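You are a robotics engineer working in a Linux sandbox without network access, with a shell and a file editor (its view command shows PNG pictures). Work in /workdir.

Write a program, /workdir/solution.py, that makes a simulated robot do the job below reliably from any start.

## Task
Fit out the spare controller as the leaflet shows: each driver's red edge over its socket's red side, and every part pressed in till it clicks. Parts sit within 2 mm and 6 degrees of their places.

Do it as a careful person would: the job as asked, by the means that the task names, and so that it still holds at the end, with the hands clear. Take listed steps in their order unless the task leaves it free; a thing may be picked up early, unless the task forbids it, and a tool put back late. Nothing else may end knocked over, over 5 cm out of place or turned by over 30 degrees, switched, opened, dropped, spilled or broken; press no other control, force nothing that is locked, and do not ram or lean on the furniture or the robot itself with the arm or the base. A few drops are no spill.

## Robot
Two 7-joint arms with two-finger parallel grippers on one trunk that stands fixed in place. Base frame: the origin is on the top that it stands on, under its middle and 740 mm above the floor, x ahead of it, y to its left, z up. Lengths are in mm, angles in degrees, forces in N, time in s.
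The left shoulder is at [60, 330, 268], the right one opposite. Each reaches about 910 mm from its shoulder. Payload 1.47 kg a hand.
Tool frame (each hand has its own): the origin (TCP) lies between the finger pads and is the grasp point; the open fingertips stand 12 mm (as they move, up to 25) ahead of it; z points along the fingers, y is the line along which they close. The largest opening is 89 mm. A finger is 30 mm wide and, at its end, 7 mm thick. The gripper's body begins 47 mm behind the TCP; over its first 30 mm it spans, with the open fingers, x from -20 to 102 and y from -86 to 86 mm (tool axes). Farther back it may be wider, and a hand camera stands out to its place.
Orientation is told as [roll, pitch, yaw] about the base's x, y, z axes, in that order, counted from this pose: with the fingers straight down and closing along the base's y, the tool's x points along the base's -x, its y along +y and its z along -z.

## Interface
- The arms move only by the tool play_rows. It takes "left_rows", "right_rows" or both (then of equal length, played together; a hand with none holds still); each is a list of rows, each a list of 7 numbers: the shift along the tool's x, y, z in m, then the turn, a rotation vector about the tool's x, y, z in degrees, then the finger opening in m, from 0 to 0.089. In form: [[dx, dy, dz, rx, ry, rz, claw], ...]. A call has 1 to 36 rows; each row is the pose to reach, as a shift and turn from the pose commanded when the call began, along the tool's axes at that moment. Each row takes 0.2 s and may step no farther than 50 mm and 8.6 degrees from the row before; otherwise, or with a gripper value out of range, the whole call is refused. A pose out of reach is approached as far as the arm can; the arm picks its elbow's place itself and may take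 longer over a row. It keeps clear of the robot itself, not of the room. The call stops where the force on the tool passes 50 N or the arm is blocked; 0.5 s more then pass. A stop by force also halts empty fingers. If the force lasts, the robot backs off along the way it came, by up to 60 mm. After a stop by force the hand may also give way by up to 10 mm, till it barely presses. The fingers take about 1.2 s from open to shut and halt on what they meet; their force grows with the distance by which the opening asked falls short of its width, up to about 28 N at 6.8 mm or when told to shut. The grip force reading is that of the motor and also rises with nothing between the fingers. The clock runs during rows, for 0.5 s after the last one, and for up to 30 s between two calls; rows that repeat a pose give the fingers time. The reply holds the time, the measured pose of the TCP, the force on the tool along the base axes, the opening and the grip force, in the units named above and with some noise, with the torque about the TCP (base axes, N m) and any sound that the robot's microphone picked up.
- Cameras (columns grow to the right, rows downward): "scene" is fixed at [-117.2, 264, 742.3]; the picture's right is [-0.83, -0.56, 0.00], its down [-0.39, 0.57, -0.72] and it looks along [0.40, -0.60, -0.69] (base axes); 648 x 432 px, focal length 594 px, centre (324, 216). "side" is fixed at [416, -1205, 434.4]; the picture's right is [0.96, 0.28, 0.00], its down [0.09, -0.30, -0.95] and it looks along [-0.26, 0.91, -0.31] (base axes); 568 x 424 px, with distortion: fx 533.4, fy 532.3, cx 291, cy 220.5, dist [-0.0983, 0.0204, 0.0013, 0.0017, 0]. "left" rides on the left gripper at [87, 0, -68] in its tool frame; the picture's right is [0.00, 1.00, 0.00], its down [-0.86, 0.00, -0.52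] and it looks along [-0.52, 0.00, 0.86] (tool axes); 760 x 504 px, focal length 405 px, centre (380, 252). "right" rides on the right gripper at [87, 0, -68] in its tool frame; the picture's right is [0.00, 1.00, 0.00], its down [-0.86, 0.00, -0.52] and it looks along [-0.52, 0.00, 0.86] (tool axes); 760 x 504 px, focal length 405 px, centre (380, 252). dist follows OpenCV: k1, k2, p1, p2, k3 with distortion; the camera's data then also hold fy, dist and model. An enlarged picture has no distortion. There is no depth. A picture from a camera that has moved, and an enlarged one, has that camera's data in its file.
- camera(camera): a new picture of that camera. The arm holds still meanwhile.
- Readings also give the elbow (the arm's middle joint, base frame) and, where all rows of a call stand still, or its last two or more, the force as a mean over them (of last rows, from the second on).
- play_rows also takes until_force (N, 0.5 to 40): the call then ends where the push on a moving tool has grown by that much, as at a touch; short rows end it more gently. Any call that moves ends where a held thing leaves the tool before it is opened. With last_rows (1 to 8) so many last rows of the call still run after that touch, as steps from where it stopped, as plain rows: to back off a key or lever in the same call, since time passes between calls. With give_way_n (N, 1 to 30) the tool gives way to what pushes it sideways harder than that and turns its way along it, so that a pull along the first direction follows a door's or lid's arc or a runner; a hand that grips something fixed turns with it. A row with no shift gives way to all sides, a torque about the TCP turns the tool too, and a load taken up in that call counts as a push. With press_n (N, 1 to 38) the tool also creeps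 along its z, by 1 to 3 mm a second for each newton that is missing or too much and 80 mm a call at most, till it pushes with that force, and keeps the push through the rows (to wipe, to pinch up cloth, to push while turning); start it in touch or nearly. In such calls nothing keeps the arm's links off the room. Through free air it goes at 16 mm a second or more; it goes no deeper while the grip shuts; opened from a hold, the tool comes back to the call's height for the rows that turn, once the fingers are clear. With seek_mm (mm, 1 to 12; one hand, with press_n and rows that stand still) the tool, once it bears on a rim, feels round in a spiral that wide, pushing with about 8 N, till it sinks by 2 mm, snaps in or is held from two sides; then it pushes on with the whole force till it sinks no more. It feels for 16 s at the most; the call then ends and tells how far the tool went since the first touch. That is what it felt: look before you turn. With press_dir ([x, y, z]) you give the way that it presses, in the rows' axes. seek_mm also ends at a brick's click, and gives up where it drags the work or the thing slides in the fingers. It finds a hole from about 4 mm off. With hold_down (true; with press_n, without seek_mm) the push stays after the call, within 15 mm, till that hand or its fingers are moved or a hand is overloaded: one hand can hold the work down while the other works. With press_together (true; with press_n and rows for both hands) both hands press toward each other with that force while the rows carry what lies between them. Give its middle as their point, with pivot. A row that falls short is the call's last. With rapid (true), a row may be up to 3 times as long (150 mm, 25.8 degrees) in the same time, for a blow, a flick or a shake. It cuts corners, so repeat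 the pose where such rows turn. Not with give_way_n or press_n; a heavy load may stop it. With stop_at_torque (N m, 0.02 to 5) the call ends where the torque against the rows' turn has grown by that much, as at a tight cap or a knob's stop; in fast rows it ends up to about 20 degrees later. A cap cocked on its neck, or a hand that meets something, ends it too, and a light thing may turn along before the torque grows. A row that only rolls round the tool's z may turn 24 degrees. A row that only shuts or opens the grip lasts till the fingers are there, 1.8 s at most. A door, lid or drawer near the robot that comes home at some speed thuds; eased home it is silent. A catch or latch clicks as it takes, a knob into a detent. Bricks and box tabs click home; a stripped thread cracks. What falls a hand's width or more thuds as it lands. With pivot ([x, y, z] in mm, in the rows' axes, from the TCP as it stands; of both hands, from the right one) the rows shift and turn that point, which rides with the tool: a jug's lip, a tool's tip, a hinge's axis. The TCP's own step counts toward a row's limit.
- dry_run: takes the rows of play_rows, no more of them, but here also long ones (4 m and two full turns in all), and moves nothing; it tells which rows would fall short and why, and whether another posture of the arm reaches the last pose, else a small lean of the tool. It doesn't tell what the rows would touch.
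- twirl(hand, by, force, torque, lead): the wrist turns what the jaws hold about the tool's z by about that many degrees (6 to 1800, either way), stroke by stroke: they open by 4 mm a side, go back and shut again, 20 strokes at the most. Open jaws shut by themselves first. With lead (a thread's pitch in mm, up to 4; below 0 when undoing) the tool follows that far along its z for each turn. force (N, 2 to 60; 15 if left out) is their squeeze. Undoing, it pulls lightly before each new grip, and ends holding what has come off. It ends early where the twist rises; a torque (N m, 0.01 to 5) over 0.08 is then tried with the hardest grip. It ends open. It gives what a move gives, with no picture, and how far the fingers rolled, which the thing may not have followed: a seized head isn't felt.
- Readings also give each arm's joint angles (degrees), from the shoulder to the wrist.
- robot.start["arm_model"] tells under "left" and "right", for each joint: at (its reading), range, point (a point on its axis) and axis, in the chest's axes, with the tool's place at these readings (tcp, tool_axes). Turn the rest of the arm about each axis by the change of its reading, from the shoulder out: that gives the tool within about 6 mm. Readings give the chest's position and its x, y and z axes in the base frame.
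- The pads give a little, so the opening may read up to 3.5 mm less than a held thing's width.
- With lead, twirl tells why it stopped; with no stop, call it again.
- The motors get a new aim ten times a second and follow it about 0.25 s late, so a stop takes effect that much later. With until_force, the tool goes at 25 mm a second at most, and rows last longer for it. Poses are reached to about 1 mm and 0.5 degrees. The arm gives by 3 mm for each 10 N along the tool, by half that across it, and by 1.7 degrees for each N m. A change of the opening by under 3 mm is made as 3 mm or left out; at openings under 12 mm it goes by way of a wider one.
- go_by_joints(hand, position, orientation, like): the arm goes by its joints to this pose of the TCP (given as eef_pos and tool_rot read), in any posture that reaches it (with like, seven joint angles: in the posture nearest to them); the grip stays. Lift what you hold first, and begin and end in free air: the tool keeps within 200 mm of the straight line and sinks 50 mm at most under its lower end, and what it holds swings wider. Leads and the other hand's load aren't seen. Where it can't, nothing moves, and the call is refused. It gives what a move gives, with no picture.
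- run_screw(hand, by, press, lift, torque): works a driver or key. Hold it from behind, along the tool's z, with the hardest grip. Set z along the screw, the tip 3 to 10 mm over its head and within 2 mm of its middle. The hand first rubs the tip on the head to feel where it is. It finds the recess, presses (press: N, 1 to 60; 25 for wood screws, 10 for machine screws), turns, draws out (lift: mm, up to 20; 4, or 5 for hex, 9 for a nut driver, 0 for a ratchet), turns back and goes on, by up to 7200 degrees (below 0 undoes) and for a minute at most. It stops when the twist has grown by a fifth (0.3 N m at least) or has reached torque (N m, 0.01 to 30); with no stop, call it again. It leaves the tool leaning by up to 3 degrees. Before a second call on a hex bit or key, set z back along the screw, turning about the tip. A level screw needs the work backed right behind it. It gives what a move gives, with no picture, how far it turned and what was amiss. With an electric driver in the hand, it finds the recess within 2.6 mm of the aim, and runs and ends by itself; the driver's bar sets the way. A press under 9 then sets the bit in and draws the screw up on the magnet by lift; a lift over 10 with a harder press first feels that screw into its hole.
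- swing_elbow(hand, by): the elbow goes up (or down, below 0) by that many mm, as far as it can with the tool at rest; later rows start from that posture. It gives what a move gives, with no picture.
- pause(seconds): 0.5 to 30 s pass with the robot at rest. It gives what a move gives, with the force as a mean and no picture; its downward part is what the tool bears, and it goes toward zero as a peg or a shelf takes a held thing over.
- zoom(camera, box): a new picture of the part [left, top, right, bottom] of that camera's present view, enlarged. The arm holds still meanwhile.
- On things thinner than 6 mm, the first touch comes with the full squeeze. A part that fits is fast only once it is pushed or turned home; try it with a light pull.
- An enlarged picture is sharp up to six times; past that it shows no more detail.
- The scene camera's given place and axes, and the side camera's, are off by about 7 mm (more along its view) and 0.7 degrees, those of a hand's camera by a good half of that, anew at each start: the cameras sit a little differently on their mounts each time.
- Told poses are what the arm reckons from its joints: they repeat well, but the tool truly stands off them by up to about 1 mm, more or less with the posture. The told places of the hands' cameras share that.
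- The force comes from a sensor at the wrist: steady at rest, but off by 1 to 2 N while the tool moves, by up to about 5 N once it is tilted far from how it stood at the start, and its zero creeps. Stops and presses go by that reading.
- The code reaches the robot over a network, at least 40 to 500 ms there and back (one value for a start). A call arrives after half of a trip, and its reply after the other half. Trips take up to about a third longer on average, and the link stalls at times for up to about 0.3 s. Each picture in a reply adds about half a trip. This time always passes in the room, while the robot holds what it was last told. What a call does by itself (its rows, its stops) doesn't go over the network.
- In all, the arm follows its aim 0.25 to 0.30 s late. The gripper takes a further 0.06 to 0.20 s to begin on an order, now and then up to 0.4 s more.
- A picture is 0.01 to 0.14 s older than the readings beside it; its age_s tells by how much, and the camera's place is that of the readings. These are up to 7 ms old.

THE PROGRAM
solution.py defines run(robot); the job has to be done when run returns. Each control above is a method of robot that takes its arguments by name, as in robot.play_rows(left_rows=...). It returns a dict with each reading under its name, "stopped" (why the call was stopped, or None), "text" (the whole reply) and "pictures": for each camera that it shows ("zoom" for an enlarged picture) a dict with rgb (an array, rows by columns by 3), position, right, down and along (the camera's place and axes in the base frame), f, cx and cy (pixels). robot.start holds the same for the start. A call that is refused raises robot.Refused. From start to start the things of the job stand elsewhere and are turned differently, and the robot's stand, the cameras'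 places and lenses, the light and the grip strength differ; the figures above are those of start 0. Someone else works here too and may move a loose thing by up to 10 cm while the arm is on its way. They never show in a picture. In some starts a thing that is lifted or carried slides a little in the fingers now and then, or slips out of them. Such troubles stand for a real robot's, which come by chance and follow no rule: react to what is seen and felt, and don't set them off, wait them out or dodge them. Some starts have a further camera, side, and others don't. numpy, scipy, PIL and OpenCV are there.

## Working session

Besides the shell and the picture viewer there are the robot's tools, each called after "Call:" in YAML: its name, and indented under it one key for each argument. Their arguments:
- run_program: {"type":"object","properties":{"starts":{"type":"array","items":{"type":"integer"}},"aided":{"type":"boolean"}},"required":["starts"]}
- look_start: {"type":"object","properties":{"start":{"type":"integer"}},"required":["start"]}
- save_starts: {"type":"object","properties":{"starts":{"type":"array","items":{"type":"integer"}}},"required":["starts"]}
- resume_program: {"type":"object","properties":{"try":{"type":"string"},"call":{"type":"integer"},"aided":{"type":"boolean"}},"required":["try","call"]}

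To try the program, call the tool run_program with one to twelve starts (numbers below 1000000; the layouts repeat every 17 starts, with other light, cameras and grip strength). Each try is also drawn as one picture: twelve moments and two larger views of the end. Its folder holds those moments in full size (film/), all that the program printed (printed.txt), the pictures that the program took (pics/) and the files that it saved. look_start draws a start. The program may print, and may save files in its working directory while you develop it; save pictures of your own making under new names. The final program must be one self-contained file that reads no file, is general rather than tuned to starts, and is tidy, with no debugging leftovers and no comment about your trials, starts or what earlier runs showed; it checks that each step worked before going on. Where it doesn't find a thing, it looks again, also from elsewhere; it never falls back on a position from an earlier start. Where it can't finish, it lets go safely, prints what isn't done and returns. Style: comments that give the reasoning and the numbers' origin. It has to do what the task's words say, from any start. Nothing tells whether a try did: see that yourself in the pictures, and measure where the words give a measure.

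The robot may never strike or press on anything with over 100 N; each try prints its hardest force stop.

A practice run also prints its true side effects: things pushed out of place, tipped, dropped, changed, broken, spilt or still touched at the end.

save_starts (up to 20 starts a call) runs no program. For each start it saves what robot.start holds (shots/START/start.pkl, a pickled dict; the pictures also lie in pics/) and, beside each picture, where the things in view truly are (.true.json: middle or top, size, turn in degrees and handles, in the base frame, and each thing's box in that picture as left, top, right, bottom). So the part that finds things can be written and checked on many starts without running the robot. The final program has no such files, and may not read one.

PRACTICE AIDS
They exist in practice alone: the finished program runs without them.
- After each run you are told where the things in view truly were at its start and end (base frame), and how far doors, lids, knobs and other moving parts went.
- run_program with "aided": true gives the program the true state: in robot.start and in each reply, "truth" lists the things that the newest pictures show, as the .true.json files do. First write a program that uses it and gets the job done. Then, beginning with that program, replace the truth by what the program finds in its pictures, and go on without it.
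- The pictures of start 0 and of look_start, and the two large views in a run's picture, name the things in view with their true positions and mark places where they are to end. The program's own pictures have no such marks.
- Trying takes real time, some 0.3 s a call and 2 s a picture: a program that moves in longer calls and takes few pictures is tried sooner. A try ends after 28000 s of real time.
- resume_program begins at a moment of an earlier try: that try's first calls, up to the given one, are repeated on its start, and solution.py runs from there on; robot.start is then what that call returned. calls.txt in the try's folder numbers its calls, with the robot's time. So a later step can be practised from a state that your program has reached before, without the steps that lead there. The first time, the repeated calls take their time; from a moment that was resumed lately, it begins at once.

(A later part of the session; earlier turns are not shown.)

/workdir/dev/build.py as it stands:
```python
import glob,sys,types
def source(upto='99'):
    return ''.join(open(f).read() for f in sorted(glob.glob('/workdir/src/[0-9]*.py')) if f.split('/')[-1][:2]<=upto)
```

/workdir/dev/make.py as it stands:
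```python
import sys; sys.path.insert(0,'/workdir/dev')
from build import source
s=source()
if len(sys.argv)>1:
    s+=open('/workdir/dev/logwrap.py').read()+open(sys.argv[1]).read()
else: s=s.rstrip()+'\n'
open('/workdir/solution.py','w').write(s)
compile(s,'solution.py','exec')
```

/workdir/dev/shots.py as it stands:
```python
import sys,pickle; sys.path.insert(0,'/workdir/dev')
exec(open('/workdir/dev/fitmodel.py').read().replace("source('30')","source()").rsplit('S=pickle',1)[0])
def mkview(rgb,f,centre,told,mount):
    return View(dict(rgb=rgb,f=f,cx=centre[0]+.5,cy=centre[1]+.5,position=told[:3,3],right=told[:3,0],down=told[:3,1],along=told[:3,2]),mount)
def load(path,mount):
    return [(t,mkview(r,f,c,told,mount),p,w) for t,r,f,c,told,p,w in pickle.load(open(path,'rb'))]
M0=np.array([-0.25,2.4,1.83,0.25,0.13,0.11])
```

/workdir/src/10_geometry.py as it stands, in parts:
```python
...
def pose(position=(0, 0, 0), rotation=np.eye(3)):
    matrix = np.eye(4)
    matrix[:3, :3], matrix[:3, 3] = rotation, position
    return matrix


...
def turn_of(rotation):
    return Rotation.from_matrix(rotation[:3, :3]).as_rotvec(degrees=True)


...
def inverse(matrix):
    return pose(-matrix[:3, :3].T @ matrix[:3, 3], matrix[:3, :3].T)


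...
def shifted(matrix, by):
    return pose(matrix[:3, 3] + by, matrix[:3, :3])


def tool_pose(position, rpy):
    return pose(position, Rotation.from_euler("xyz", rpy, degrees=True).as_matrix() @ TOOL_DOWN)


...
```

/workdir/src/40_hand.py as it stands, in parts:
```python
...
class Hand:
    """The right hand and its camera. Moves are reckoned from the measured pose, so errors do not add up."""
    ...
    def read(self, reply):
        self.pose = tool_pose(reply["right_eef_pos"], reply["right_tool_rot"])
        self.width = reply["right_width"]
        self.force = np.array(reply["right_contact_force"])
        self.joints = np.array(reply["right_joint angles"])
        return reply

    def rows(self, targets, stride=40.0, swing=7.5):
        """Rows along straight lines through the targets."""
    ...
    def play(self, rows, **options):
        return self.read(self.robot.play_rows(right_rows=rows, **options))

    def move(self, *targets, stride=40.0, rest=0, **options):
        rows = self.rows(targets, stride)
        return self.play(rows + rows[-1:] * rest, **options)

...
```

View /workdir/pics/a.png

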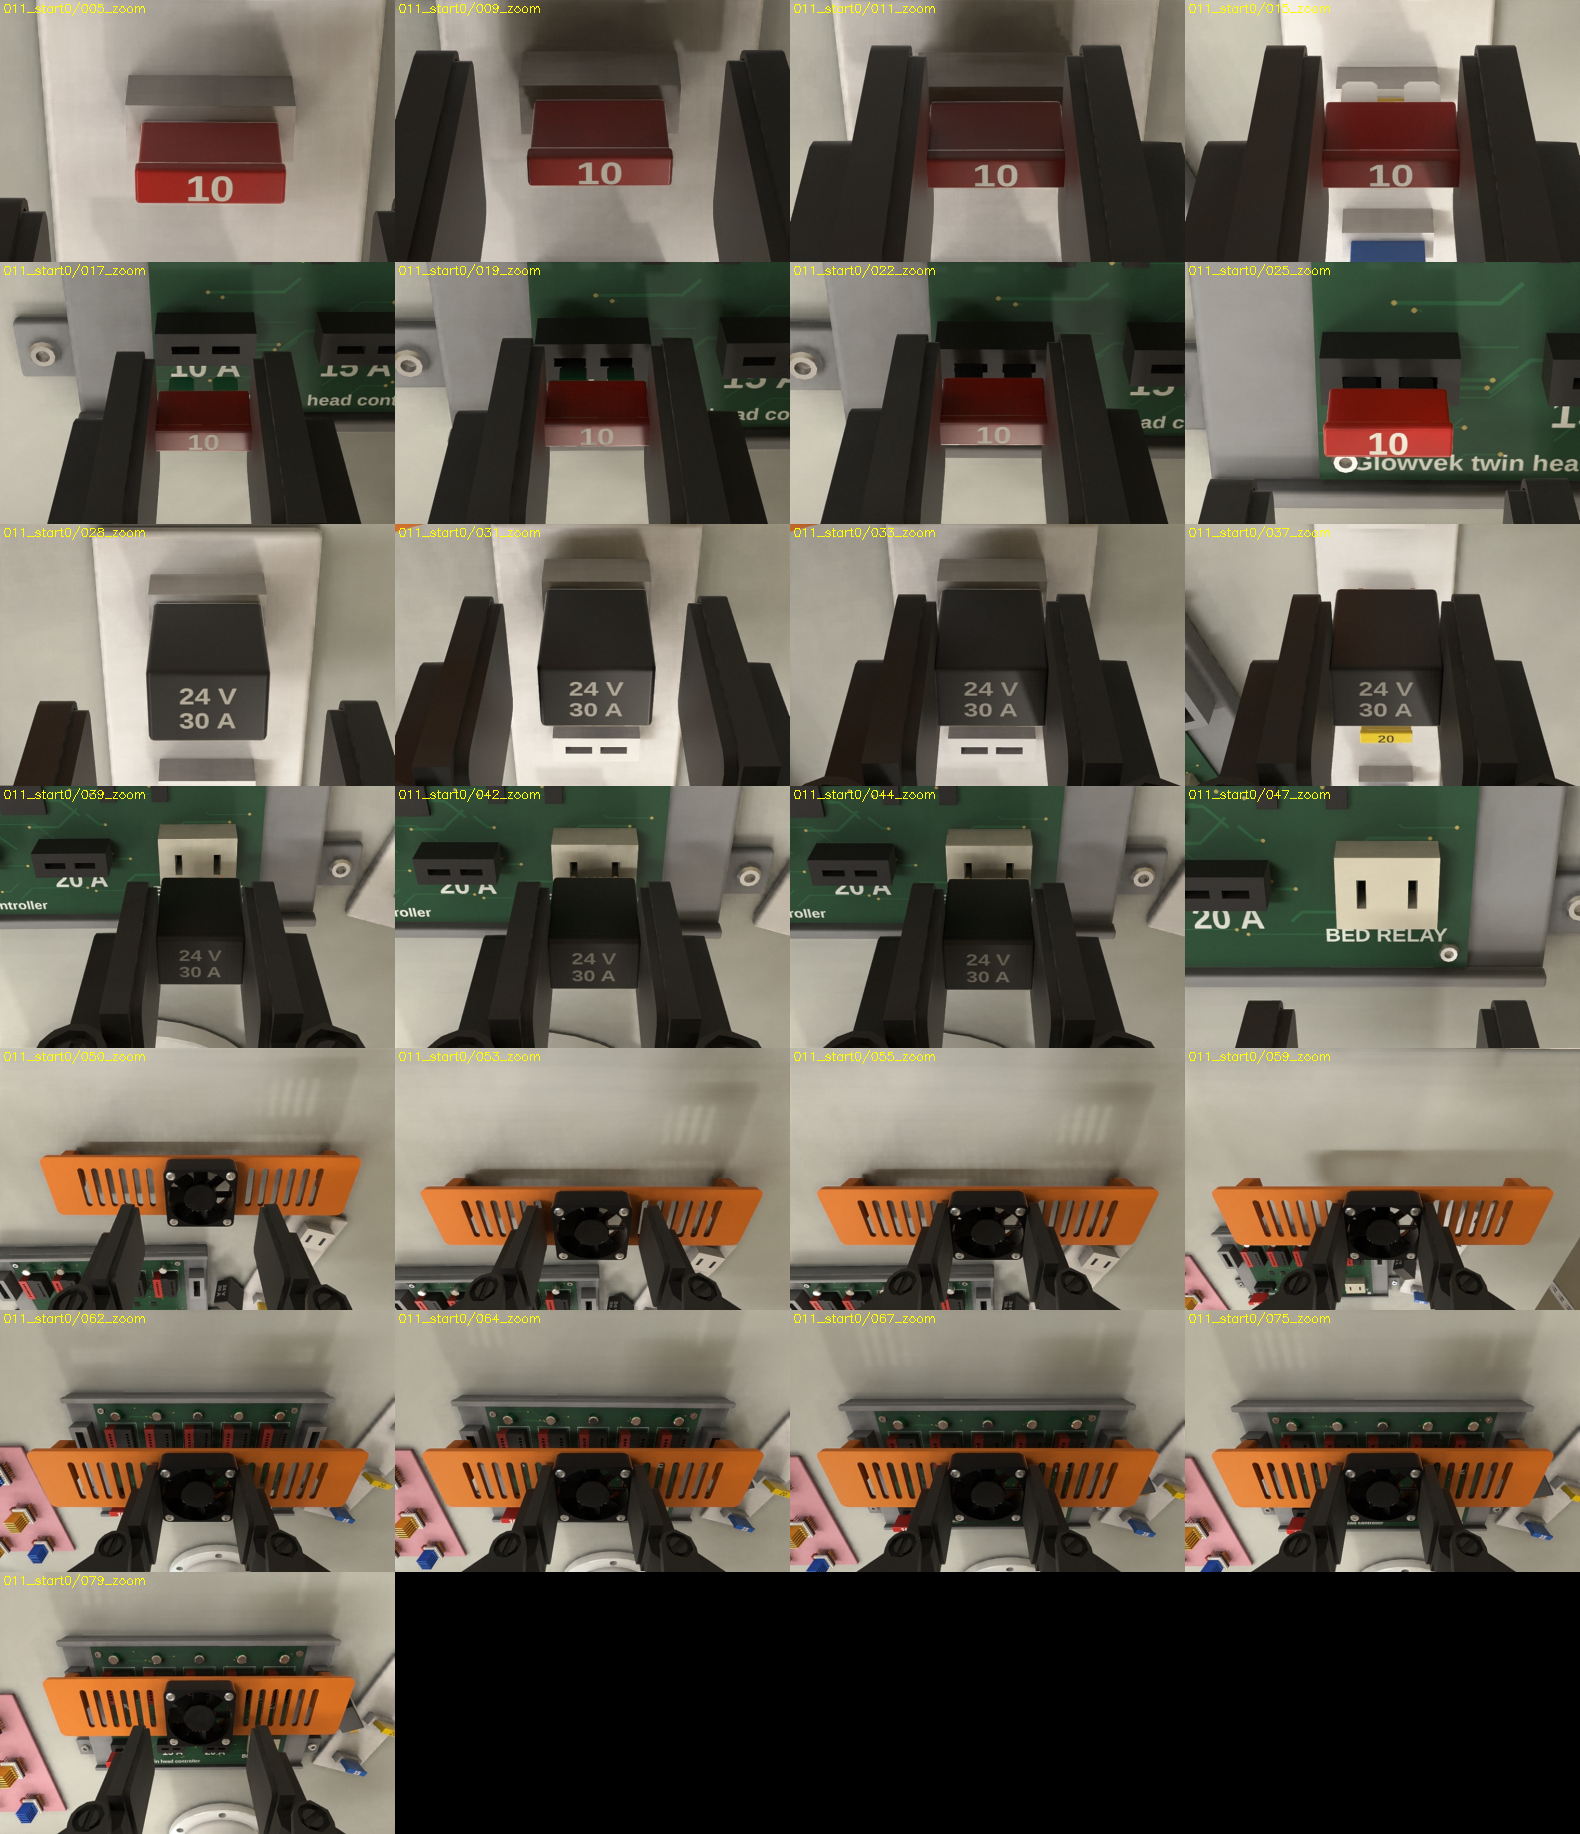

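```bash
cd /workdir; cat > /tmp/a.py <<'E'
import cv2,numpy as np
def g(n,crop=(150,0,610,420)):
    im=cv2.imread(f'/workdir/runs/011_start0/pics/{n}_zoom.png')[crop[1]:crop[3],crop[0]:crop[2]]
    im=((im/255.)**0.6*255).astype(np.uint8)
    return cv2.resize(im,None,fx=1.15,fy=1.15,interpolation=cv2.INTER_CUBIC)
cv2.imwrite('/workdir/pics/a.png',np.vstack([np.hstack([g('015'),g('019'),g('022')]),np.hstack([g('028'),g('037'),g('042')])]))
E
python3 /tmp/a.py
```

```text
(no output)
```

View /workdir/pics/a.png

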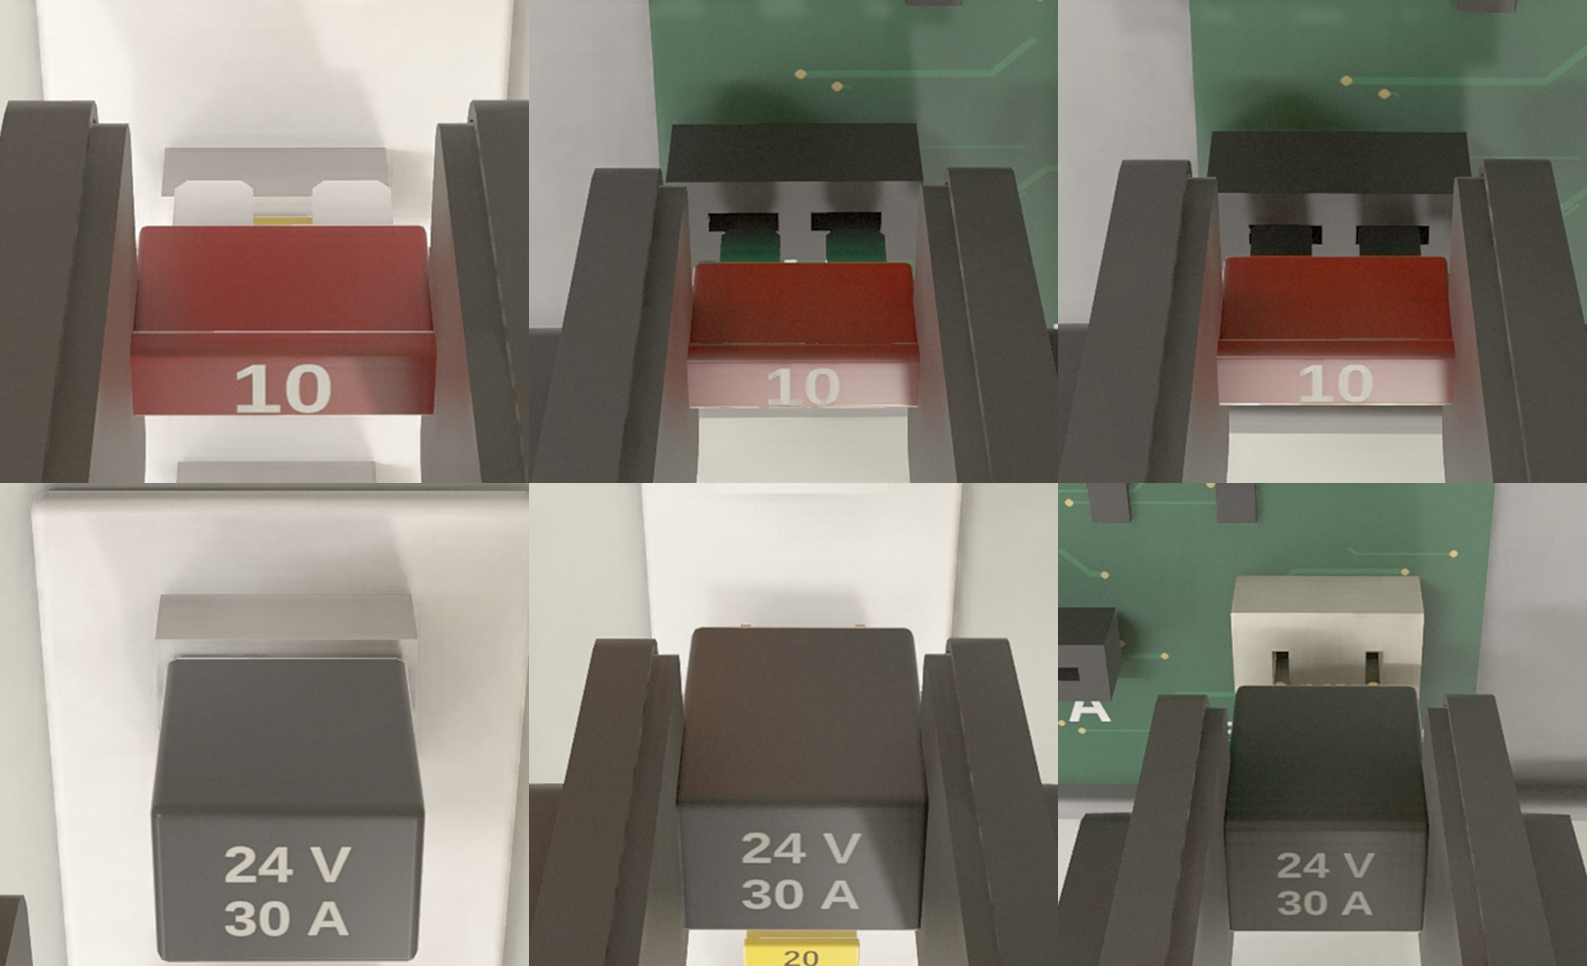

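```bash
cd /workdir; cat > dev/x4.py <<'E'
def run(robot):
    h=Hand.__new__(Hand); h.robot=robot; h.read(robot.start); h.opening=30; R=[]
    G=tool_pose([277,-340,120],[0,0,180]); h.move(G); h.move(shifted(G,[0,0,-20]))
    def step(tag,six,n=1,**k):
        r=h.play([[*[s/1000*(i+1)/n for s in six[:3]],*[s*(i+1)/n for s in six[3:]],.03] for i in range(n)],**k)
        R.append((tag,six,r['right_eef_pos'],r['right_tool_rot'],r['right_joint angles']))
    for ax,d in ((0,.2),(1,.2),(2,.2),(5,.1),(4,.1)):
        for s in [1]*7+[-1]*9+[1]*2:
            six=[0.]*6; six[ax]=s*d; step(f'ax{ax}',six)
    for i in range(4):
        step('up',[0,0,-6,0,0,0],2); step('down',[0,0,6,0,0,0],2)
    for i in range(3):
        step('up',[0,0,-6,0,0,0],2); step('slow',[0,0,6,0,0,0],6,until_force=3)
    for i in range(3): step('still',[0]*6,3)
    import pickle; pickle.dump(R,open('R.pkl','wb'))
E
python3 dev/make.py dev/x4.py
```

```text
(no output)
```

Call:
resume_program:
  try: "011_start0"
  call: 2

```text
start 0: the program ran to its end; ended at 123 s after 109 calls; force stops 0; side effects: none; picture: runs/012_start0/film.png
truly, at the start (base frame, mm): blue stepper driver middle [137.0, -131.0, 16.0], turned -90.0 degrees; blue stepper driver middle [188.0, -80.0, 16.0], turned -90.0 degrees; blue stepper driver middle [241.0, -130.0, 16.0], turned -90.0 degrees; gold stepper driver middle [189.0, -130.0, 16.0], turned -90.0 degrees; gold stepper driver middle [136.0, -81.0, 16.0], turned -90.0 degrees; red fuse middle [283.0, -473.0, 15.0], turned -108.0 degrees; blue fuse middle [195.0, -444.0, 15.0], turned -108.0 degrees; yellow fuse middle [239.0, -458.0, 15.0], turned -108.0 degrees; bed relay middle [326.0, -487.0, 22.0], turned -108.0 degrees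; fan bridge middle [391.0, -396.0, 22.0], turned -91.0 degrees; carriage leaflet middle [549.0, 188.0, 133.0], turned -90.0 degrees; carriage wheel middle [230.0, -12.0, 17.0], turned -90.0 degrees; thumb nut middle [266.0, 160.0, 41.0], turned -90.0 degrees; wheel stand middle [230.0, -12.0, 9.0], turned -90.0 degrees; carriage wheel middle [266.0, 160.0, 19.0], turned -90.0 degrees; front plate middle [236.0, 188.0, 38.0], turned -90.0 degrees
truly, at the end (base frame, mm): blue stepper driver middle [137.0, -131.0, 16.0], turned -90.0 degrees; blue stepper driver middle [188.0, -80.0, 16.0], turned -90.0 degrees; blue stepper driver middle [241.0, -130.0, 16.0], turned -90.0 degrees; gold stepper driver middle [189.0, -130.0, 16.0], turned -90.0 degrees; gold stepper driver middle [136.0, -81.0, 16.0], turned -90.0 degrees; red fuse middle [283.0, -473.0, 15.0], turned -108.0 degrees; blue fuse middle [195.0, -444.0, 15.0], turned -108.0 degrees; yellow fuse middle [239.0, -458.0, 15.0], turned -108.0 degrees; bed relay middle [326.0, -487.0, 22.0], turned -108.0 degrees; fan bridge middle [391.0, -396.0, 22.0], turned -91.0 degrees; fuse stand middle [261.0, -466.0, 7.0], turned -108.0 degrees; antistatic mat middle [188.0, -105.0, 2.0], turned -90.0 degrees; carriage leaflet middle [549.0, 188.0, 133.0], turned -90.0 degrees; controller leaflet middle [576.0, -372.0, 133.0], turned -92.0 degrees; carriage wheel middle [230.0, -12.0, 17.0], turned -90.0 degrees; thumb nut middle [266.0, 160.0, 41.0], turned -90.0 degrees
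```

```bash
cd /workdir; python3 -c "
import pickle,numpy as np
R=pickle.load(open('runs/012_start0/R.pkl','rb'))
c=np.zeros(6)
for t,s,p,r,q in R:
    c+=s; print(t[:4],' '.join('%.1f'%v for v in c),'|',' '.join('%.1f'%v for v in np.array(p)-[277,-340,100]),'|',*r,'|',*q)
" | awk 'NR<=54 || NR>90 || NR%2'
```

```text
ax0 0.2 0.0 0.0 0.0 0.0 0.0 | -0.3 0.6 0.3 | 0.1 0.6 -179.7 | 74.9 -22.9 -63.3 150.8 149.4 -43.6 -143.8
ax0 0.4 0.0 0.0 0.0 0.0 0.0 | -0.3 0.6 0.3 | 0.1 0.6 -179.7 | 74.9 -22.9 -63.3 150.8 149.4 -43.6 -143.8
ax0 0.6 0.0 0.0 0.0 0.0 0.0 | 0.6 1.3 0.2 | 0.1 0.6 -179.6 | 75.3 -22.7 -63.6 150.6 149.6 -43.6 -143.9
ax0 0.8 0.0 0.0 0.0 0.0 0.0 | 0.5 1.3 0.2 | 0.1 0.6 -179.6 | 75.3 -22.7 -63.6 150.6 149.6 -43.6 -143.9
ax0 1.0 0.0 0.0 0.0 0.0 0.0 | 0.5 1.3 0.2 | 0.1 0.6 -179.6 | 75.3 -22.7 -63.6 150.6 149.6 -43.6 -143.9
ax0 1.2 0.0 0.0 0.0 0.0 0.0 | 0.5 1.3 0.2 | 0.1 0.6 -179.7 | 75.3 -22.7 -63.6 150.6 149.6 -43.6 -143.9
ax0 1.4 0.0 0.0 0.0 0.0 0.0 | 0.5 1.3 0.2 | 0.1 0.6 -179.7 | 75.3 -22.7 -63.6 150.6 149.6 -43.6 -143.9
ax0 1.2 0.0 0.0 0.0 0.0 0.0 | 0.5 1.3 0.2 | 0.1 0.6 -179.7 | 75.3 -22.7 -63.6 150.6 149.6 -43.6 -143.9
ax0 1.0 0.0 0.0 0.0 0.0 0.0 | 0.5 1.3 0.2 | 0.1 0.6 -179.6 | 75.3 -22.7 -63.6 150.6 149.6 -43.6 -143.9
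ax0 0.8 0.0 0.0 0.0 0.0 0.0 | 0.5 1.3 0.2 | 0.1 0.6 -179.6 | 75.3 -22.7 -63.6 150.6 149.6 -43.6 -143.9
ax0 0.6 0.0 0.0 0.0 0.0 0.0 | 0.5 1.3 0.2 | 0.1 0.6 -179.7 | 75.3 -22.7 -63.6 150.6 149.6 -43.6 -143.9
ax0 0.4 0.0 0.0 0.0 0.0 0.0 | 0.5 1.3 0.2 | 0.1 0.6 -179.6 | 75.3 -22.7 -63.6 150.6 149.6 -43.6 -143.9
ax0 0.2 0.0 0.0 0.0 0.0 0.0 | 0.5 1.3 0.2 | 0.1 0.6 -179.6 | 75.3 -22.7 -63.6 150.6 149.6 -43.6 -143.9
ax0 0.0 0.0 0.0 0.0 0.0 0.0 | -0.4 0.6 -0.1 | 0.1 0.6 -179.6 | 74.9 -22.9 -63.3 150.8 149.4 -43.6 -143.8
ax0 -0.2 0.0 0.0 0.0 0.0 0.0 | -0.4 0.6 -0.1 | 0.1 0.6 -179.6 | 74.9 -22.9 -63.3 150.8 149.4 -43.6 -143.8
ax0 -0.4 0.0 0.0 0.0 0.0 0.0 | -0.4 0.6 -0.1 | 0.1 0.6 -179.7 | 74.9 -22.9 -63.3 150.8 149.4 -43.6 -143.8
ax0 -0.2 0.0 0.0 0.0 0.0 0.0 | -0.4 0.6 -0.1 | 0.1 0.6 -179.6 | 74.9 -22.9 -63.3 150.8 149.4 -43.6 -143.8
ax0 0.0 0.0 0.0 0.0 0.0 0.0 | -0.4 0.6 -0.1 | 0.1 0.6 -179.6 | 74.9 -22.9 -63.3 150.8 149.4 -43.6 -143.8
ax1 0.0 0.2 0.0 0.0 0.0 0.0 | -0.4 0.6 -0.1 | 0.1 0.6 -179.6 | 74.9 -22.9 -63.3 150.8 149.4 -43.6 -143.8
ax1 0.0 0.4 0.0 0.0 0.0 0.0 | -0.4 0.6 -0.1 | 0.1 0.6 -179.6 | 74.9 -22.9 -63.3 150.8 149.4 -43.6 -143.8
ax1 0.0 0.6 0.0 0.0 0.0 0.0 | -0.4 0.6 -0.1 | 0.1 0.6 -179.6 | 74.9 -22.9 -63.3 150.8 149.4 -43.6 -143.8
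ax1 0.0 0.8 0.0 0.0 0.0 0.0 | -0.4 0.6 -0.1 | 0.1 0.6 -179.7 | 74.9 -22.9 -63.3 150.8 149.4 -43.6 -143.8
ax1 0.0 1.0 0.0 0.0 0.0 0.0 | 0.3 -0.4 0.3 | 0.1 0.6 -179.6 | 75.0 -22.9 -63.6 150.7 149.3 -43.6 -144.0
ax1 0.0 1.2 0.0 0.0 0.0 0.0 | 0.3 -0.3 0.3 | 0.1 0.6 -179.7 | 75.0 -22.9 -63.6 150.7 149.3 -43.6 -144.0
ax1 0.0 1.4 0.0 0.0 0.0 0.0 | 0.4 -0.3 0.3 | 0.1 0.6 -179.7 | 75.0 -22.9 -63.6 150.7 149.3 -43.6 -144.0
ax1 0.0 1.2 0.0 0.0 0.0 0.0 | 0.4 -0.3 0.3 | 0.1 0.6 -179.7 | 75.0 -22.9 -63.6 150.7 149.3 -43.6 -144.0
ax1 0.0 1.0 0.0 0.0 0.0 0.0 | 0.4 -0.3 0.3 | 0.1 0.6 -179.7 | 75.0 -22.9 -63.6 150.7 149.3 -43.6 -144.0
ax1 0.0 0.8 0.0 0.0 0.0 0.0 | 0.4 -0.3 0.3 | 0.1 0.6 -179.7 | 75.0 -22.9 -63.6 150.7 149.3 -43.6 -144.0
ax1 0.0 0.6 0.0 0.0 0.0 0.0 | -0.3 0.5 0.0 | 0.1 0.6 -179.7 | 74.9 -22.9 -63.3 150.8 149.4 -43.6 -143.8
ax1 0.0 0.4 0.0 0.0 0.0 0.0 | -0.3 0.5 0.0 | 0.1 0.6 -179.6 | 74.9 -22.9 -63.3 150.8 149.4 -43.6 -143.8
ax1 0.0 0.2 0.0 0.0 0.0 0.0 | -0.3 0.5 0.0 | 0.1 0.6 -179.6 | 74.9 -22.9 -63.3 150.8 149.4 -43.6 -143.8
ax1 0.0 0.0 0.0 0.0 0.0 0.0 | -0.3 0.5 0.0 | 0.1 0.6 -179.6 | 74.9 -22.9 -63.3 150.8 149.4 -43.6 -143.8
ax1 0.0 -0.2 0.0 0.0 0.0 0.0 | -0.3 0.5 0.0 | 0.1 0.6 -179.6 | 74.9 -22.9 -63.3 150.8 149.4 -43.6 -143.8
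ax1 0.0 -0.4 0.0 0.0 0.0 0.0 | -0.3 0.5 0.0 | 0.1 0.6 -179.6 | 74.9 -22.9 -63.3 150.8 149.4 -43.6 -143.8
ax1 0.0 -0.2 0.0 0.0 0.0 0.0 | -0.3 0.5 0.0 | 0.1 0.6 -179.7 | 74.9 -22.9 -63.3 150.8 149.4 -43.6 -143.8
ax1 0.0 0.0 0.0 0.0 0.0 0.0 | -0.3 0.5 0.0 | 0.1 0.6 -179.6 | 74.9 -22.9 -63.3 150.8 149.4 -43.6 -143.8
ax2 0.0 0.0 0.2 0.0 0.0 0.0 | -0.3 0.5 0.0 | 0.1 0.6 -179.6 | 74.9 -22.9 -63.3 150.8 149.4 -43.6 -143.8
ax2 0.0 0.0 0.4 0.0 0.0 0.0 | -0.3 0.5 0.0 | 0.1 0.6 -179.7 | 74.9 -22.9 -63.3 150.8 149.4 -43.6 -143.8
ax2 0.0 0.0 0.6 0.0 0.0 0.0 | -0.3 0.5 0.0 | 0.1 0.6 -179.6 | 74.9 -22.9 -63.3 150.8 149.4 -43.6 -143.8
ax2 0.0 0.0 0.8 0.0 0.0 0.0 | -0.3 0.5 0.0 | 0.1 0.6 -179.6 | 74.9 -22.9 -63.3 150.8 149.4 -43.6 -143.8
ax2 0.0 0.0 1.0 0.0 0.0 0.0 | -0.2 0.6 -0.9 | 0.1 0.6 -179.6 | 75.2 -22.8 -63.6 150.9 149.4 -43.4 -143.8
ax2 0.0 0.0 1.2 0.0 0.0 0.0 | -0.2 0.6 -0.9 | 0.1 0.6 -179.7 | 75.1 -22.8 -63.6 150.9 149.4 -43.4 -143.8
ax2 0.0 0.0 1.4 0.0 0.0 0.0 | -0.2 0.6 -0.9 | 0.1 0.6 -179.7 | 75.1 -22.8 -63.6 150.9 149.4 -43.4 -143.8
ax2 0.0 0.0 1.2 0.0 0.0 0.0 | -0.2 0.6 -0.9 | 0.1 0.6 -179.6 | 75.1 -22.8 -63.6 150.9 149.4 -43.4 -143.8
ax2 0.0 0.0 1.0 0.0 0.0 0.0 | -0.2 0.6 -0.9 | 0.1 0.6 -179.6 | 75.1 -22.8 -63.6 150.9 149.4 -43.4 -143.8
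ax2 0.0 0.0 0.8 0.0 0.0 0.0 | -0.2 0.6 -0.9 | 0.1 0.6 -179.7 | 75.1 -22.8 -63.6 150.9 149.4 -43.4 -143.8
ax2 0.0 0.0 0.6 0.0 0.0 0.0 | -0.2 0.4 -0.1 | 0.1 0.6 -179.7 | 75.0 -22.9 -63.3 150.8 149.4 -43.6 -143.8
ax2 0.0 0.0 0.4 0.0 0.0 0.0 | -0.2 0.5 -0.1 | 0.1 0.6 -179.6 | 75.0 -22.9 -63.3 150.8 149.4 -43.6 -143.8
ax2 0.0 0.0 0.2 0.0 0.0 0.0 | -0.2 0.5 -0.1 | 0.1 0.6 -179.7 | 75.0 -22.9 -63.3 150.8 149.4 -43.6 -143.8
ax2 0.0 0.0 0.0 0.0 0.0 0.0 | -0.2 0.5 -0.1 | 0.1 0.6 -179.7 | 75.0 -22.9 -63.3 150.8 149.4 -43.6 -143.8
ax2 0.0 0.0 -0.2 0.0 0.0 0.0 | -0.2 0.5 -0.1 | 0.1 0.6 -179.6 | 75.0 -22.9 -63.3 150.8 149.4 -43.6 -143.8
ax2 0.0 0.0 -0.4 0.0 0.0 0.0 | -0.3 0.5 1.0 | 0.1 0.6 -179.7 | 74.8 -23.1 -63.1 150.8 149.3 -43.8 -143.7
ax2 0.0 0.0 -0.2 0.0 0.0 0.0 | -0.3 0.5 1.0 | 0.1 0.6 -179.6 | 74.8 -23.1 -63.1 150.8 149.3 -43.8 -143.7
ax2 0.0 0.0 0.0 0.0 0.0 0.0 | -0.3 0.5 1.0 | 0.1 0.6 -179.7 | 74.8 -23.1 -63.1 150.8 149.3 -43.8 -143.7
ax5 0.0 0.0 0.0 0.0 0.0 0.1 | -0.3 0.5 1.0 | 0.1 0.6 -179.6 | 74.8 -23.1 -63.1 150.8 149.3 -43.8 -143.7
ax5 0.0 0.0 0.0 0.0 0.0 0.3 | -0.5 0.5 -0.1 | 0.1 0.6 179.9 | 74.9 -22.8 -63.3 150.8 149.5 -43.5 -143.4
ax5 0.0 0.0 0.0 0.0 0.0 0.5 | -0.5 0.5 -0.1 | 0.1 0.6 179.9 | 74.9 -22.8 -63.3 150.8 149.5 -43.5 -143.4
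ax5 0.0 0.0 0.0 0.0 0.0 0.7 | -0.5 0.6 -0.1 | 0.1 0.6 179.4 | 74.7 -22.7 -63.2 150.8 149.6 -43.5 -143.1
ax5 0.0 0.0 0.0 0.0 0.0 0.5 | -0.5 0.5 -0.1 | 0.1 0.6 179.8 | 74.9 -22.8 -63.3 150.8 149.4 -43.6 -143.4
ax5 0.0 0.0 0.0 0.0 0.0 0.3 | -0.6 0.5 -0.1 | 0.1 0.6 179.9 | 74.9 -22.8 -63.3 150.8 149.5 -43.5 -143.4
ax5 0.0 0.0 0.0 0.0 0.0 0.1 | -0.6 0.5 -0.1 | 0.1 0.6 179.9 | 74.9 -22.8 -63.3 150.8 149.5 -43.5 -143.4
ax5 0.0 0.0 0.0 0.0 0.0 -0.1 | -0.3 0.8 0.8 | 0.1 0.6 -179.6 | 74.9 -23.1 -63.1 150.8 149.3 -43.8 -143.6
ax5 0.0 0.0 0.0 0.0 0.0 -0.1 | -0.3 0.8 0.8 | 0.1 0.6 -179.6 | 74.9 -23.1 -63.1 150.8 149.3 -43.8 -143.6
ax4 0.0 0.0 0.0 0.0 0.1 0.0 | -0.3 0.8 0.8 | 0.1 0.6 -179.6 | 74.9 -23.1 -63.1 150.8 149.3 -43.8 -143.6
ax4 0.0 0.0 0.0 0.0 0.3 0.0 | -0.3 0.8 0.8 | 0.1 0.6 -179.6 | 74.9 -23.1 -63.1 150.8 149.3 -43.8 -143.6
ax4 0.0 0.0 0.0 0.0 0.5 0.0 | -0.3 0.8 0.8 | 0.1 0.6 -179.6 | 74.9 -23.1 -63.1 150.8 149.3 -43.8 -143.6
ax4 0.0 0.0 0.0 0.0 0.7 0.0 | -0.3 0.8 0.8 | -0.2 1.0 -179.6 | 74.0 -23.7 -62.4 151.2 148.9 -43.6 -143.4
ax4 0.0 0.0 0.0 0.0 0.5 0.0 | -0.3 0.7 0.8 | -0.2 1.0 -179.7 | 74.0 -23.7 -62.4 151.2 148.9 -43.6 -143.4
ax4 0.0 0.0 0.0 0.0 0.3 0.0 | -0.2 0.8 0.8 | 0.1 0.6 -179.6 | 74.9 -23.1 -63.1 150.8 149.3 -43.8 -143.6
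ax4 0.0 0.0 0.0 0.0 0.1 0.0 | -0.2 0.8 0.8 | 0.1 0.6 -179.6 | 74.9 -23.1 -63.1 150.8 149.3 -43.8 -143.6
ax4 0.0 0.0 0.0 0.0 -0.1 0.0 | -0.2 0.8 0.8 | 0.1 0.6 -179.6 | 74.9 -23.1 -63.1 150.8 149.3 -43.8 -143.6
ax4 0.0 0.0 0.0 0.0 -0.1 0.0 | -0.1 0.7 0.8 | 0.0 -0.1 -179.7 | 76.2 -22.8 -64.9 150.2 149.8 -44.2 -144.5
up 0.0 0.0 -6.0 0.0 0.0 0.0 | 0.5 0.7 6.2 | 0.0 0.3 -179.7 | 74.8 -23.8 -62.8 150.1 149.5 -45.3 -143.7
down 0.0 0.0 0.0 0.0 0.0 0.0 | 0.1 0.8 0.2 | 0.1 0.2 -179.7 | 76.0 -22.8 -64.4 150.4 149.5 -43.9 -143.9
up 0.0 0.0 -6.0 0.0 0.0 0.0 | 0.3 0.9 6.6 | 0.0 0.3 -179.7 | 74.9 -23.9 -62.7 150.2 149.4 -45.3 -143.6
down 0.0 0.0 0.0 0.0 0.0 0.0 | 0.2 1.0 0.6 | 0.1 0.2 -179.7 | 76.1 -22.9 -64.4 150.4 149.4 -44.0 -143.7
up 0.0 0.0 -6.0 0.0 0.0 0.0 | -0.1 1.1 6.5 | 0.0 0.3 -179.7 | 74.9 -24.1 -62.6 150.2 149.3 -45.4 -143.3
down 0.0 0.0 0.0 0.0 0.0 0.0 | -0.4 1.2 0.3 | 0.1 0.2 -179.7 | 76.1 -23.1 -64.2 150.5 149.3 -44.1 -143.5
up 0.0 0.0 -6.0 0.0 0.0 0.0 | 0.0 1.2 6.4 | 0.0 0.3 -179.7 | 75.1 -24.1 -62.8 150.2 149.2 -45.4 -143.2
down 0.0 0.0 0.0 0.0 0.0 0.0 | -0.3 1.1 0.0 | 0.1 0.2 -179.7 | 76.2 -23.1 -64.3 150.6 149.2 -44.0 -143.4
up 0.0 0.0 -6.0 0.0 0.0 0.0 | 0.0 1.3 6.0 | 0.0 0.3 -179.7 | 75.2 -24.2 -62.8 150.3 149.1 -45.4 -143.0
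slow 0.0 0.0 0.0 0.0 0.0 0.0 | -0.2 1.1 0.6 | 0.1 0.2 -179.7 | 75.5 -22.7 -63.8 150.5 149.9 -43.9 -144.2
up 0.0 0.0 -6.0 0.0 0.0 0.0 | -0.2 1.2 6.2 | 0.0 0.3 -179.7 | 74.4 -23.7 -62.4 150.2 149.8 -45.2 -143.9
slow 0.0 0.0 0.0 0.0 0.0 0.0 | 0.1 1.2 0.1 | 0.1 0.2 -179.7 | 75.8 -22.6 -64.2 150.4 149.8 -43.8 -144.2
up 0.0 0.0 -6.0 0.0 0.0 0.0 | 0.1 1.4 6.3 | 0.0 0.3 -179.7 | 74.7 -23.7 -62.6 150.1 149.7 -45.2 -143.8
slow 0.0 0.0 0.0 0.0 0.0 0.0 | -0.1 1.0 0.2 | 0.1 0.2 -179.7 | 75.8 -22.8 -64.2 150.5 149.7 -43.9 -144.0
stil 0.0 0.0 0.0 0.0 0.0 0.0 | 0.1 1.0 0.3 | 0.0 0.2 -179.7 | 75.8 -22.8 -64.1 150.5 149.7 -43.9 -144.0
stil 0.0 0.0 0.0 0.0 0.0 0.0 | 0.1 1.0 0.3 | 0.0 0.2 -179.7 | 75.8 -22.8 -64.1 150.5 149.7 -43.9 -144.0
stil 0.0 0.0 0.0 0.0 0.0 0.0 | 0.1 1.0 0.3 | 0.0 0.2 -179.7 | 75.8 -22.8 -64.1 150.5 149.7 -43.9 -144.0
```

```bash
cd /workdir
cat > dev/x4.py <<'E'
def run(robot):
    h=Hand.__new__(Hand); h.robot=robot; h.read(robot.start); h.opening=30; R=[]
    aim=tool_pose([260,-330,330],[0,0,180]); rng=np.random.default_rng(1)
    def go(tag,targets,stride=40,**k):
        nonlocal aim
        keep=h.pose; h.pose=aim; rows=h.rows(targets,stride); r=h.play(rows,**k); aim=targets[-1]
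        R.append((tag,aim.copy(),h.pose.copy()))
    G=tool_pose([277,-340,100],[0,0,180]); go('first',[shifted(G,[0,0,20]),G])
    for i in range(40):
        T=shifted(G,[*rng.uniform(-1,1,2),0]); go('vert',[shifted(T,[0,0,5]),T])
    for i in range(40):
        T=shifted(G,[*rng.uniform(-1,1,2),0]); a=rng.uniform(0,7); go('side',[shifted(T,[3*np.cos(a),3*np.sin(a),1]),T])
    for i in range(12):
        go('same',[shifted(G,[0,0,5]),G]); go('down',[shifted(G,[0,0,-5])],stride=1.01,until_force=4)
    import pickle; pickle.dump(R,open('R.pkl','wb'))
E
python3 dev/make.py dev/x4.py
```

```text
(no output)
```

Call:
resume_program:
  try: "011_start0"
  call: 2

```text
start 0: the program ran to its end; ended at 141 s after 105 calls; force stops 0; side effects: none; picture: runs/013_start0/film.png
truly, at the start (base frame, mm): blue stepper driver middle [137.0, -131.0, 16.0], turned -90.0 degrees; blue stepper driver middle [188.0, -80.0, 16.0], turned -90.0 degrees; blue stepper driver middle [241.0, -130.0, 16.0], turned -90.0 degrees; gold stepper driver middle [189.0, -130.0, 16.0], turned -90.0 degrees; gold stepper driver middle [136.0, -81.0, 16.0], turned -90.0 degrees; red fuse middle [283.0, -473.0, 15.0], turned -108.0 degrees; blue fuse middle [195.0, -444.0, 15.0], turned -108.0 degrees; yellow fuse middle [239.0, -458.0, 15.0], turned -108.0 degrees; bed relay middle [326.0, -487.0, 22.0], turned -108.0 degrees; fan bridge middle [391.0, -396.0, 22.0], turned -91.0 degrees; carriage leaflet middle [549.0, 188.0, 133.0], turned -90.0 degrees; carriage wheel middle [230.0, -12.0, 17.0], turned -90.0 degrees; thumb nut middle [266.0, 160.0, 41.0], turned -90.0 degrees; wheel stand middle [230.0, -12.0, 9.0], turned -90.0 degrees; carriage wheel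 middle [266.0, 160.0, 19.0], turned -90.0 degrees; front plate middle [236.0, 188.0, 38.0], turned -90.0 degrees
truly, at the end (base frame, mm): blue stepper driver middle [137.0, -131.0, 16.0], turned -90.0 degrees; blue stepper driver middle [188.0, -80.0, 16.0], turned -90.0 degrees; blue stepper driver middle [241.0, -130.0, 16.0], turned -90.0 degrees; gold stepper driver middle [189.0, -130.0, 16.0], turned -90.0 degrees; gold stepper driver middle [136.0, -81.0, 16.0], turned -90.0 degrees; red fuse middle [283.0, -473.0, 15.0], turned -108.0 degrees; blue fuse middle [195.0, -444.0, 15.0], turned -108.0 degrees; yellow fuse middle [239.0, -458.0, 15.0], turned -108.0 degrees; bed relay middle [326.0, -487.0, 22.0], turned -108.0 degrees; fan bridge middle [391.0, -396.0, 22.0], turned -91.0 degrees; fuse stand middle [261.0, -466.0, 7.0], turned -108.0 degrees; antistatic mat middle [188.0, -105.0, 2.0], turned -90.0 degrees; carriage leaflet middle [549.0, 188.0, 133.0], turned -90.0 degrees; controller leaflet middle [576.0, -372.0, 133.0], turned -92.0 degrees; carriage wheel middle [230.0, -12.0, 17.0], turned -90.0 degrees; thumb nut middle [266.0, 160.0, 41.0], turned -90.0 degrees
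```

```bash
cd /workdir; cat > /tmp/a.py <<'E'
exec(open('/workdir/dev/shots.py').read())
import glob
R=pickle.load(open(sorted(glob.glob('runs/*/R.pkl'))[-1],'rb'))
im=np.full((500,1500,3),255,np.uint8)
for k,tags in enumerate((['vert'],['side'],['same','down'])):
    for tag in tags:
        E=np.array([np.r_[p[:3,3]-a[:3,3],turn_of(p@inverse(a))] for t,a,p in R if t==tag]); print(tag,E.mean(0),E.std(0))
    for t,a,p in R:
        if t in tags:
            f=lambda m:(int(250+500*k+(m[0,3]-277)*120),int(250-(m[1,3]+340)*120))
            cv2.line(im,f(a),f(p),(200,200,200)); cv2.circle(im,f(p),4,(0,0,255) if t!='down' else (255,0,0),-1)
cv2.imwrite('pics/a.png',im)
for t,a,p in R[-24:]: print(t,p[:3,3]-a[:3,3],turn_of(p@inverse(a)))
E
python3 /tmp/a.py
```

```text
vert [-0.1  -0.29 -0.02  0.    0.2  -0.12] [0.28 0.2  0.35 0.02 0.   0.04]
side [-0.   -0.43 -0.16  0.03  0.2  -0.13] [0.27 0.29 0.25 0.05 0.   0.05]
same [ 0.04 -0.58  0.2   0.03  0.19 -0.13] [0.26 0.3  0.27 0.04 0.03 0.05]
down [ 0.07 -0.43  0.06  0.    0.2  -0.1 ] [0.22 0.21 0.25 0.   0.   0.  ]
same [-0.4 -0.4  0. ] [ 0.   0.2 -0.1]
down [-0.1 -0.6  0. ] [ 0.   0.2 -0.1]
same [ 0.2 -0.7  0.1] [ 0.   0.2 -0.1]
down [ 0.  -0.5  0.2] [ 0.   0.2 -0.1]
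same [ 0.2 -0.7  0.1] [ 0.   0.2 -0.2]
down [ 0.4 -0.6 -0.1] [ 0.   0.2 -0.1]
same [-0.3 -1.2 -0.2] [ 0.   0.2 -0.2]
down [-0.1 -0.4 -0.3] [ 0.   0.2 -0.1]
same [-0.2 -0.6  0.3] [ 0.   0.2 -0.1]
down [-0.4 -0.3  0.2] [ 0.   0.2 -0.1]
same [-0.1  0.1  0.6] [ 0.1  0.2 -0.1]
down [-0.1 -0.4  0. ] [ 0.   0.2 -0.1]
same [ 0.  -0.4  0.2] [ 0.1  0.2 -0.1]
down [ 0.3 -0.6  0.6] [ 0.   0.2 -0.1]
same [ 0.5 -0.7 -0.1] [ 0.   0.1 -0.2]
down [ 0.2 -0.6 -0.3] [ 0.   0.2 -0.1]
same [ 0.  -0.8  0.8] [ 0.   0.2 -0.2]
down [ 0.  -0.6  0. ] [ 0.   0.2 -0.1]
same [ 0.  -0.7  0.4] [ 0.1  0.2 -0.1]
down [ 0.1 -0.5  0.3] [ 0.   0.2 -0.1]
same [ 0.4 -0.6  0.1] [ 0.   0.2 -0.1]
down [ 0.2  0.1 -0.1] [ 0.   0.2 -0.1]
same [ 0.2 -0.3  0.1] [ 0.   0.2 -0.1]
down [ 0.3 -0.2  0.2] [ 0.   0.2 -0.1]
```

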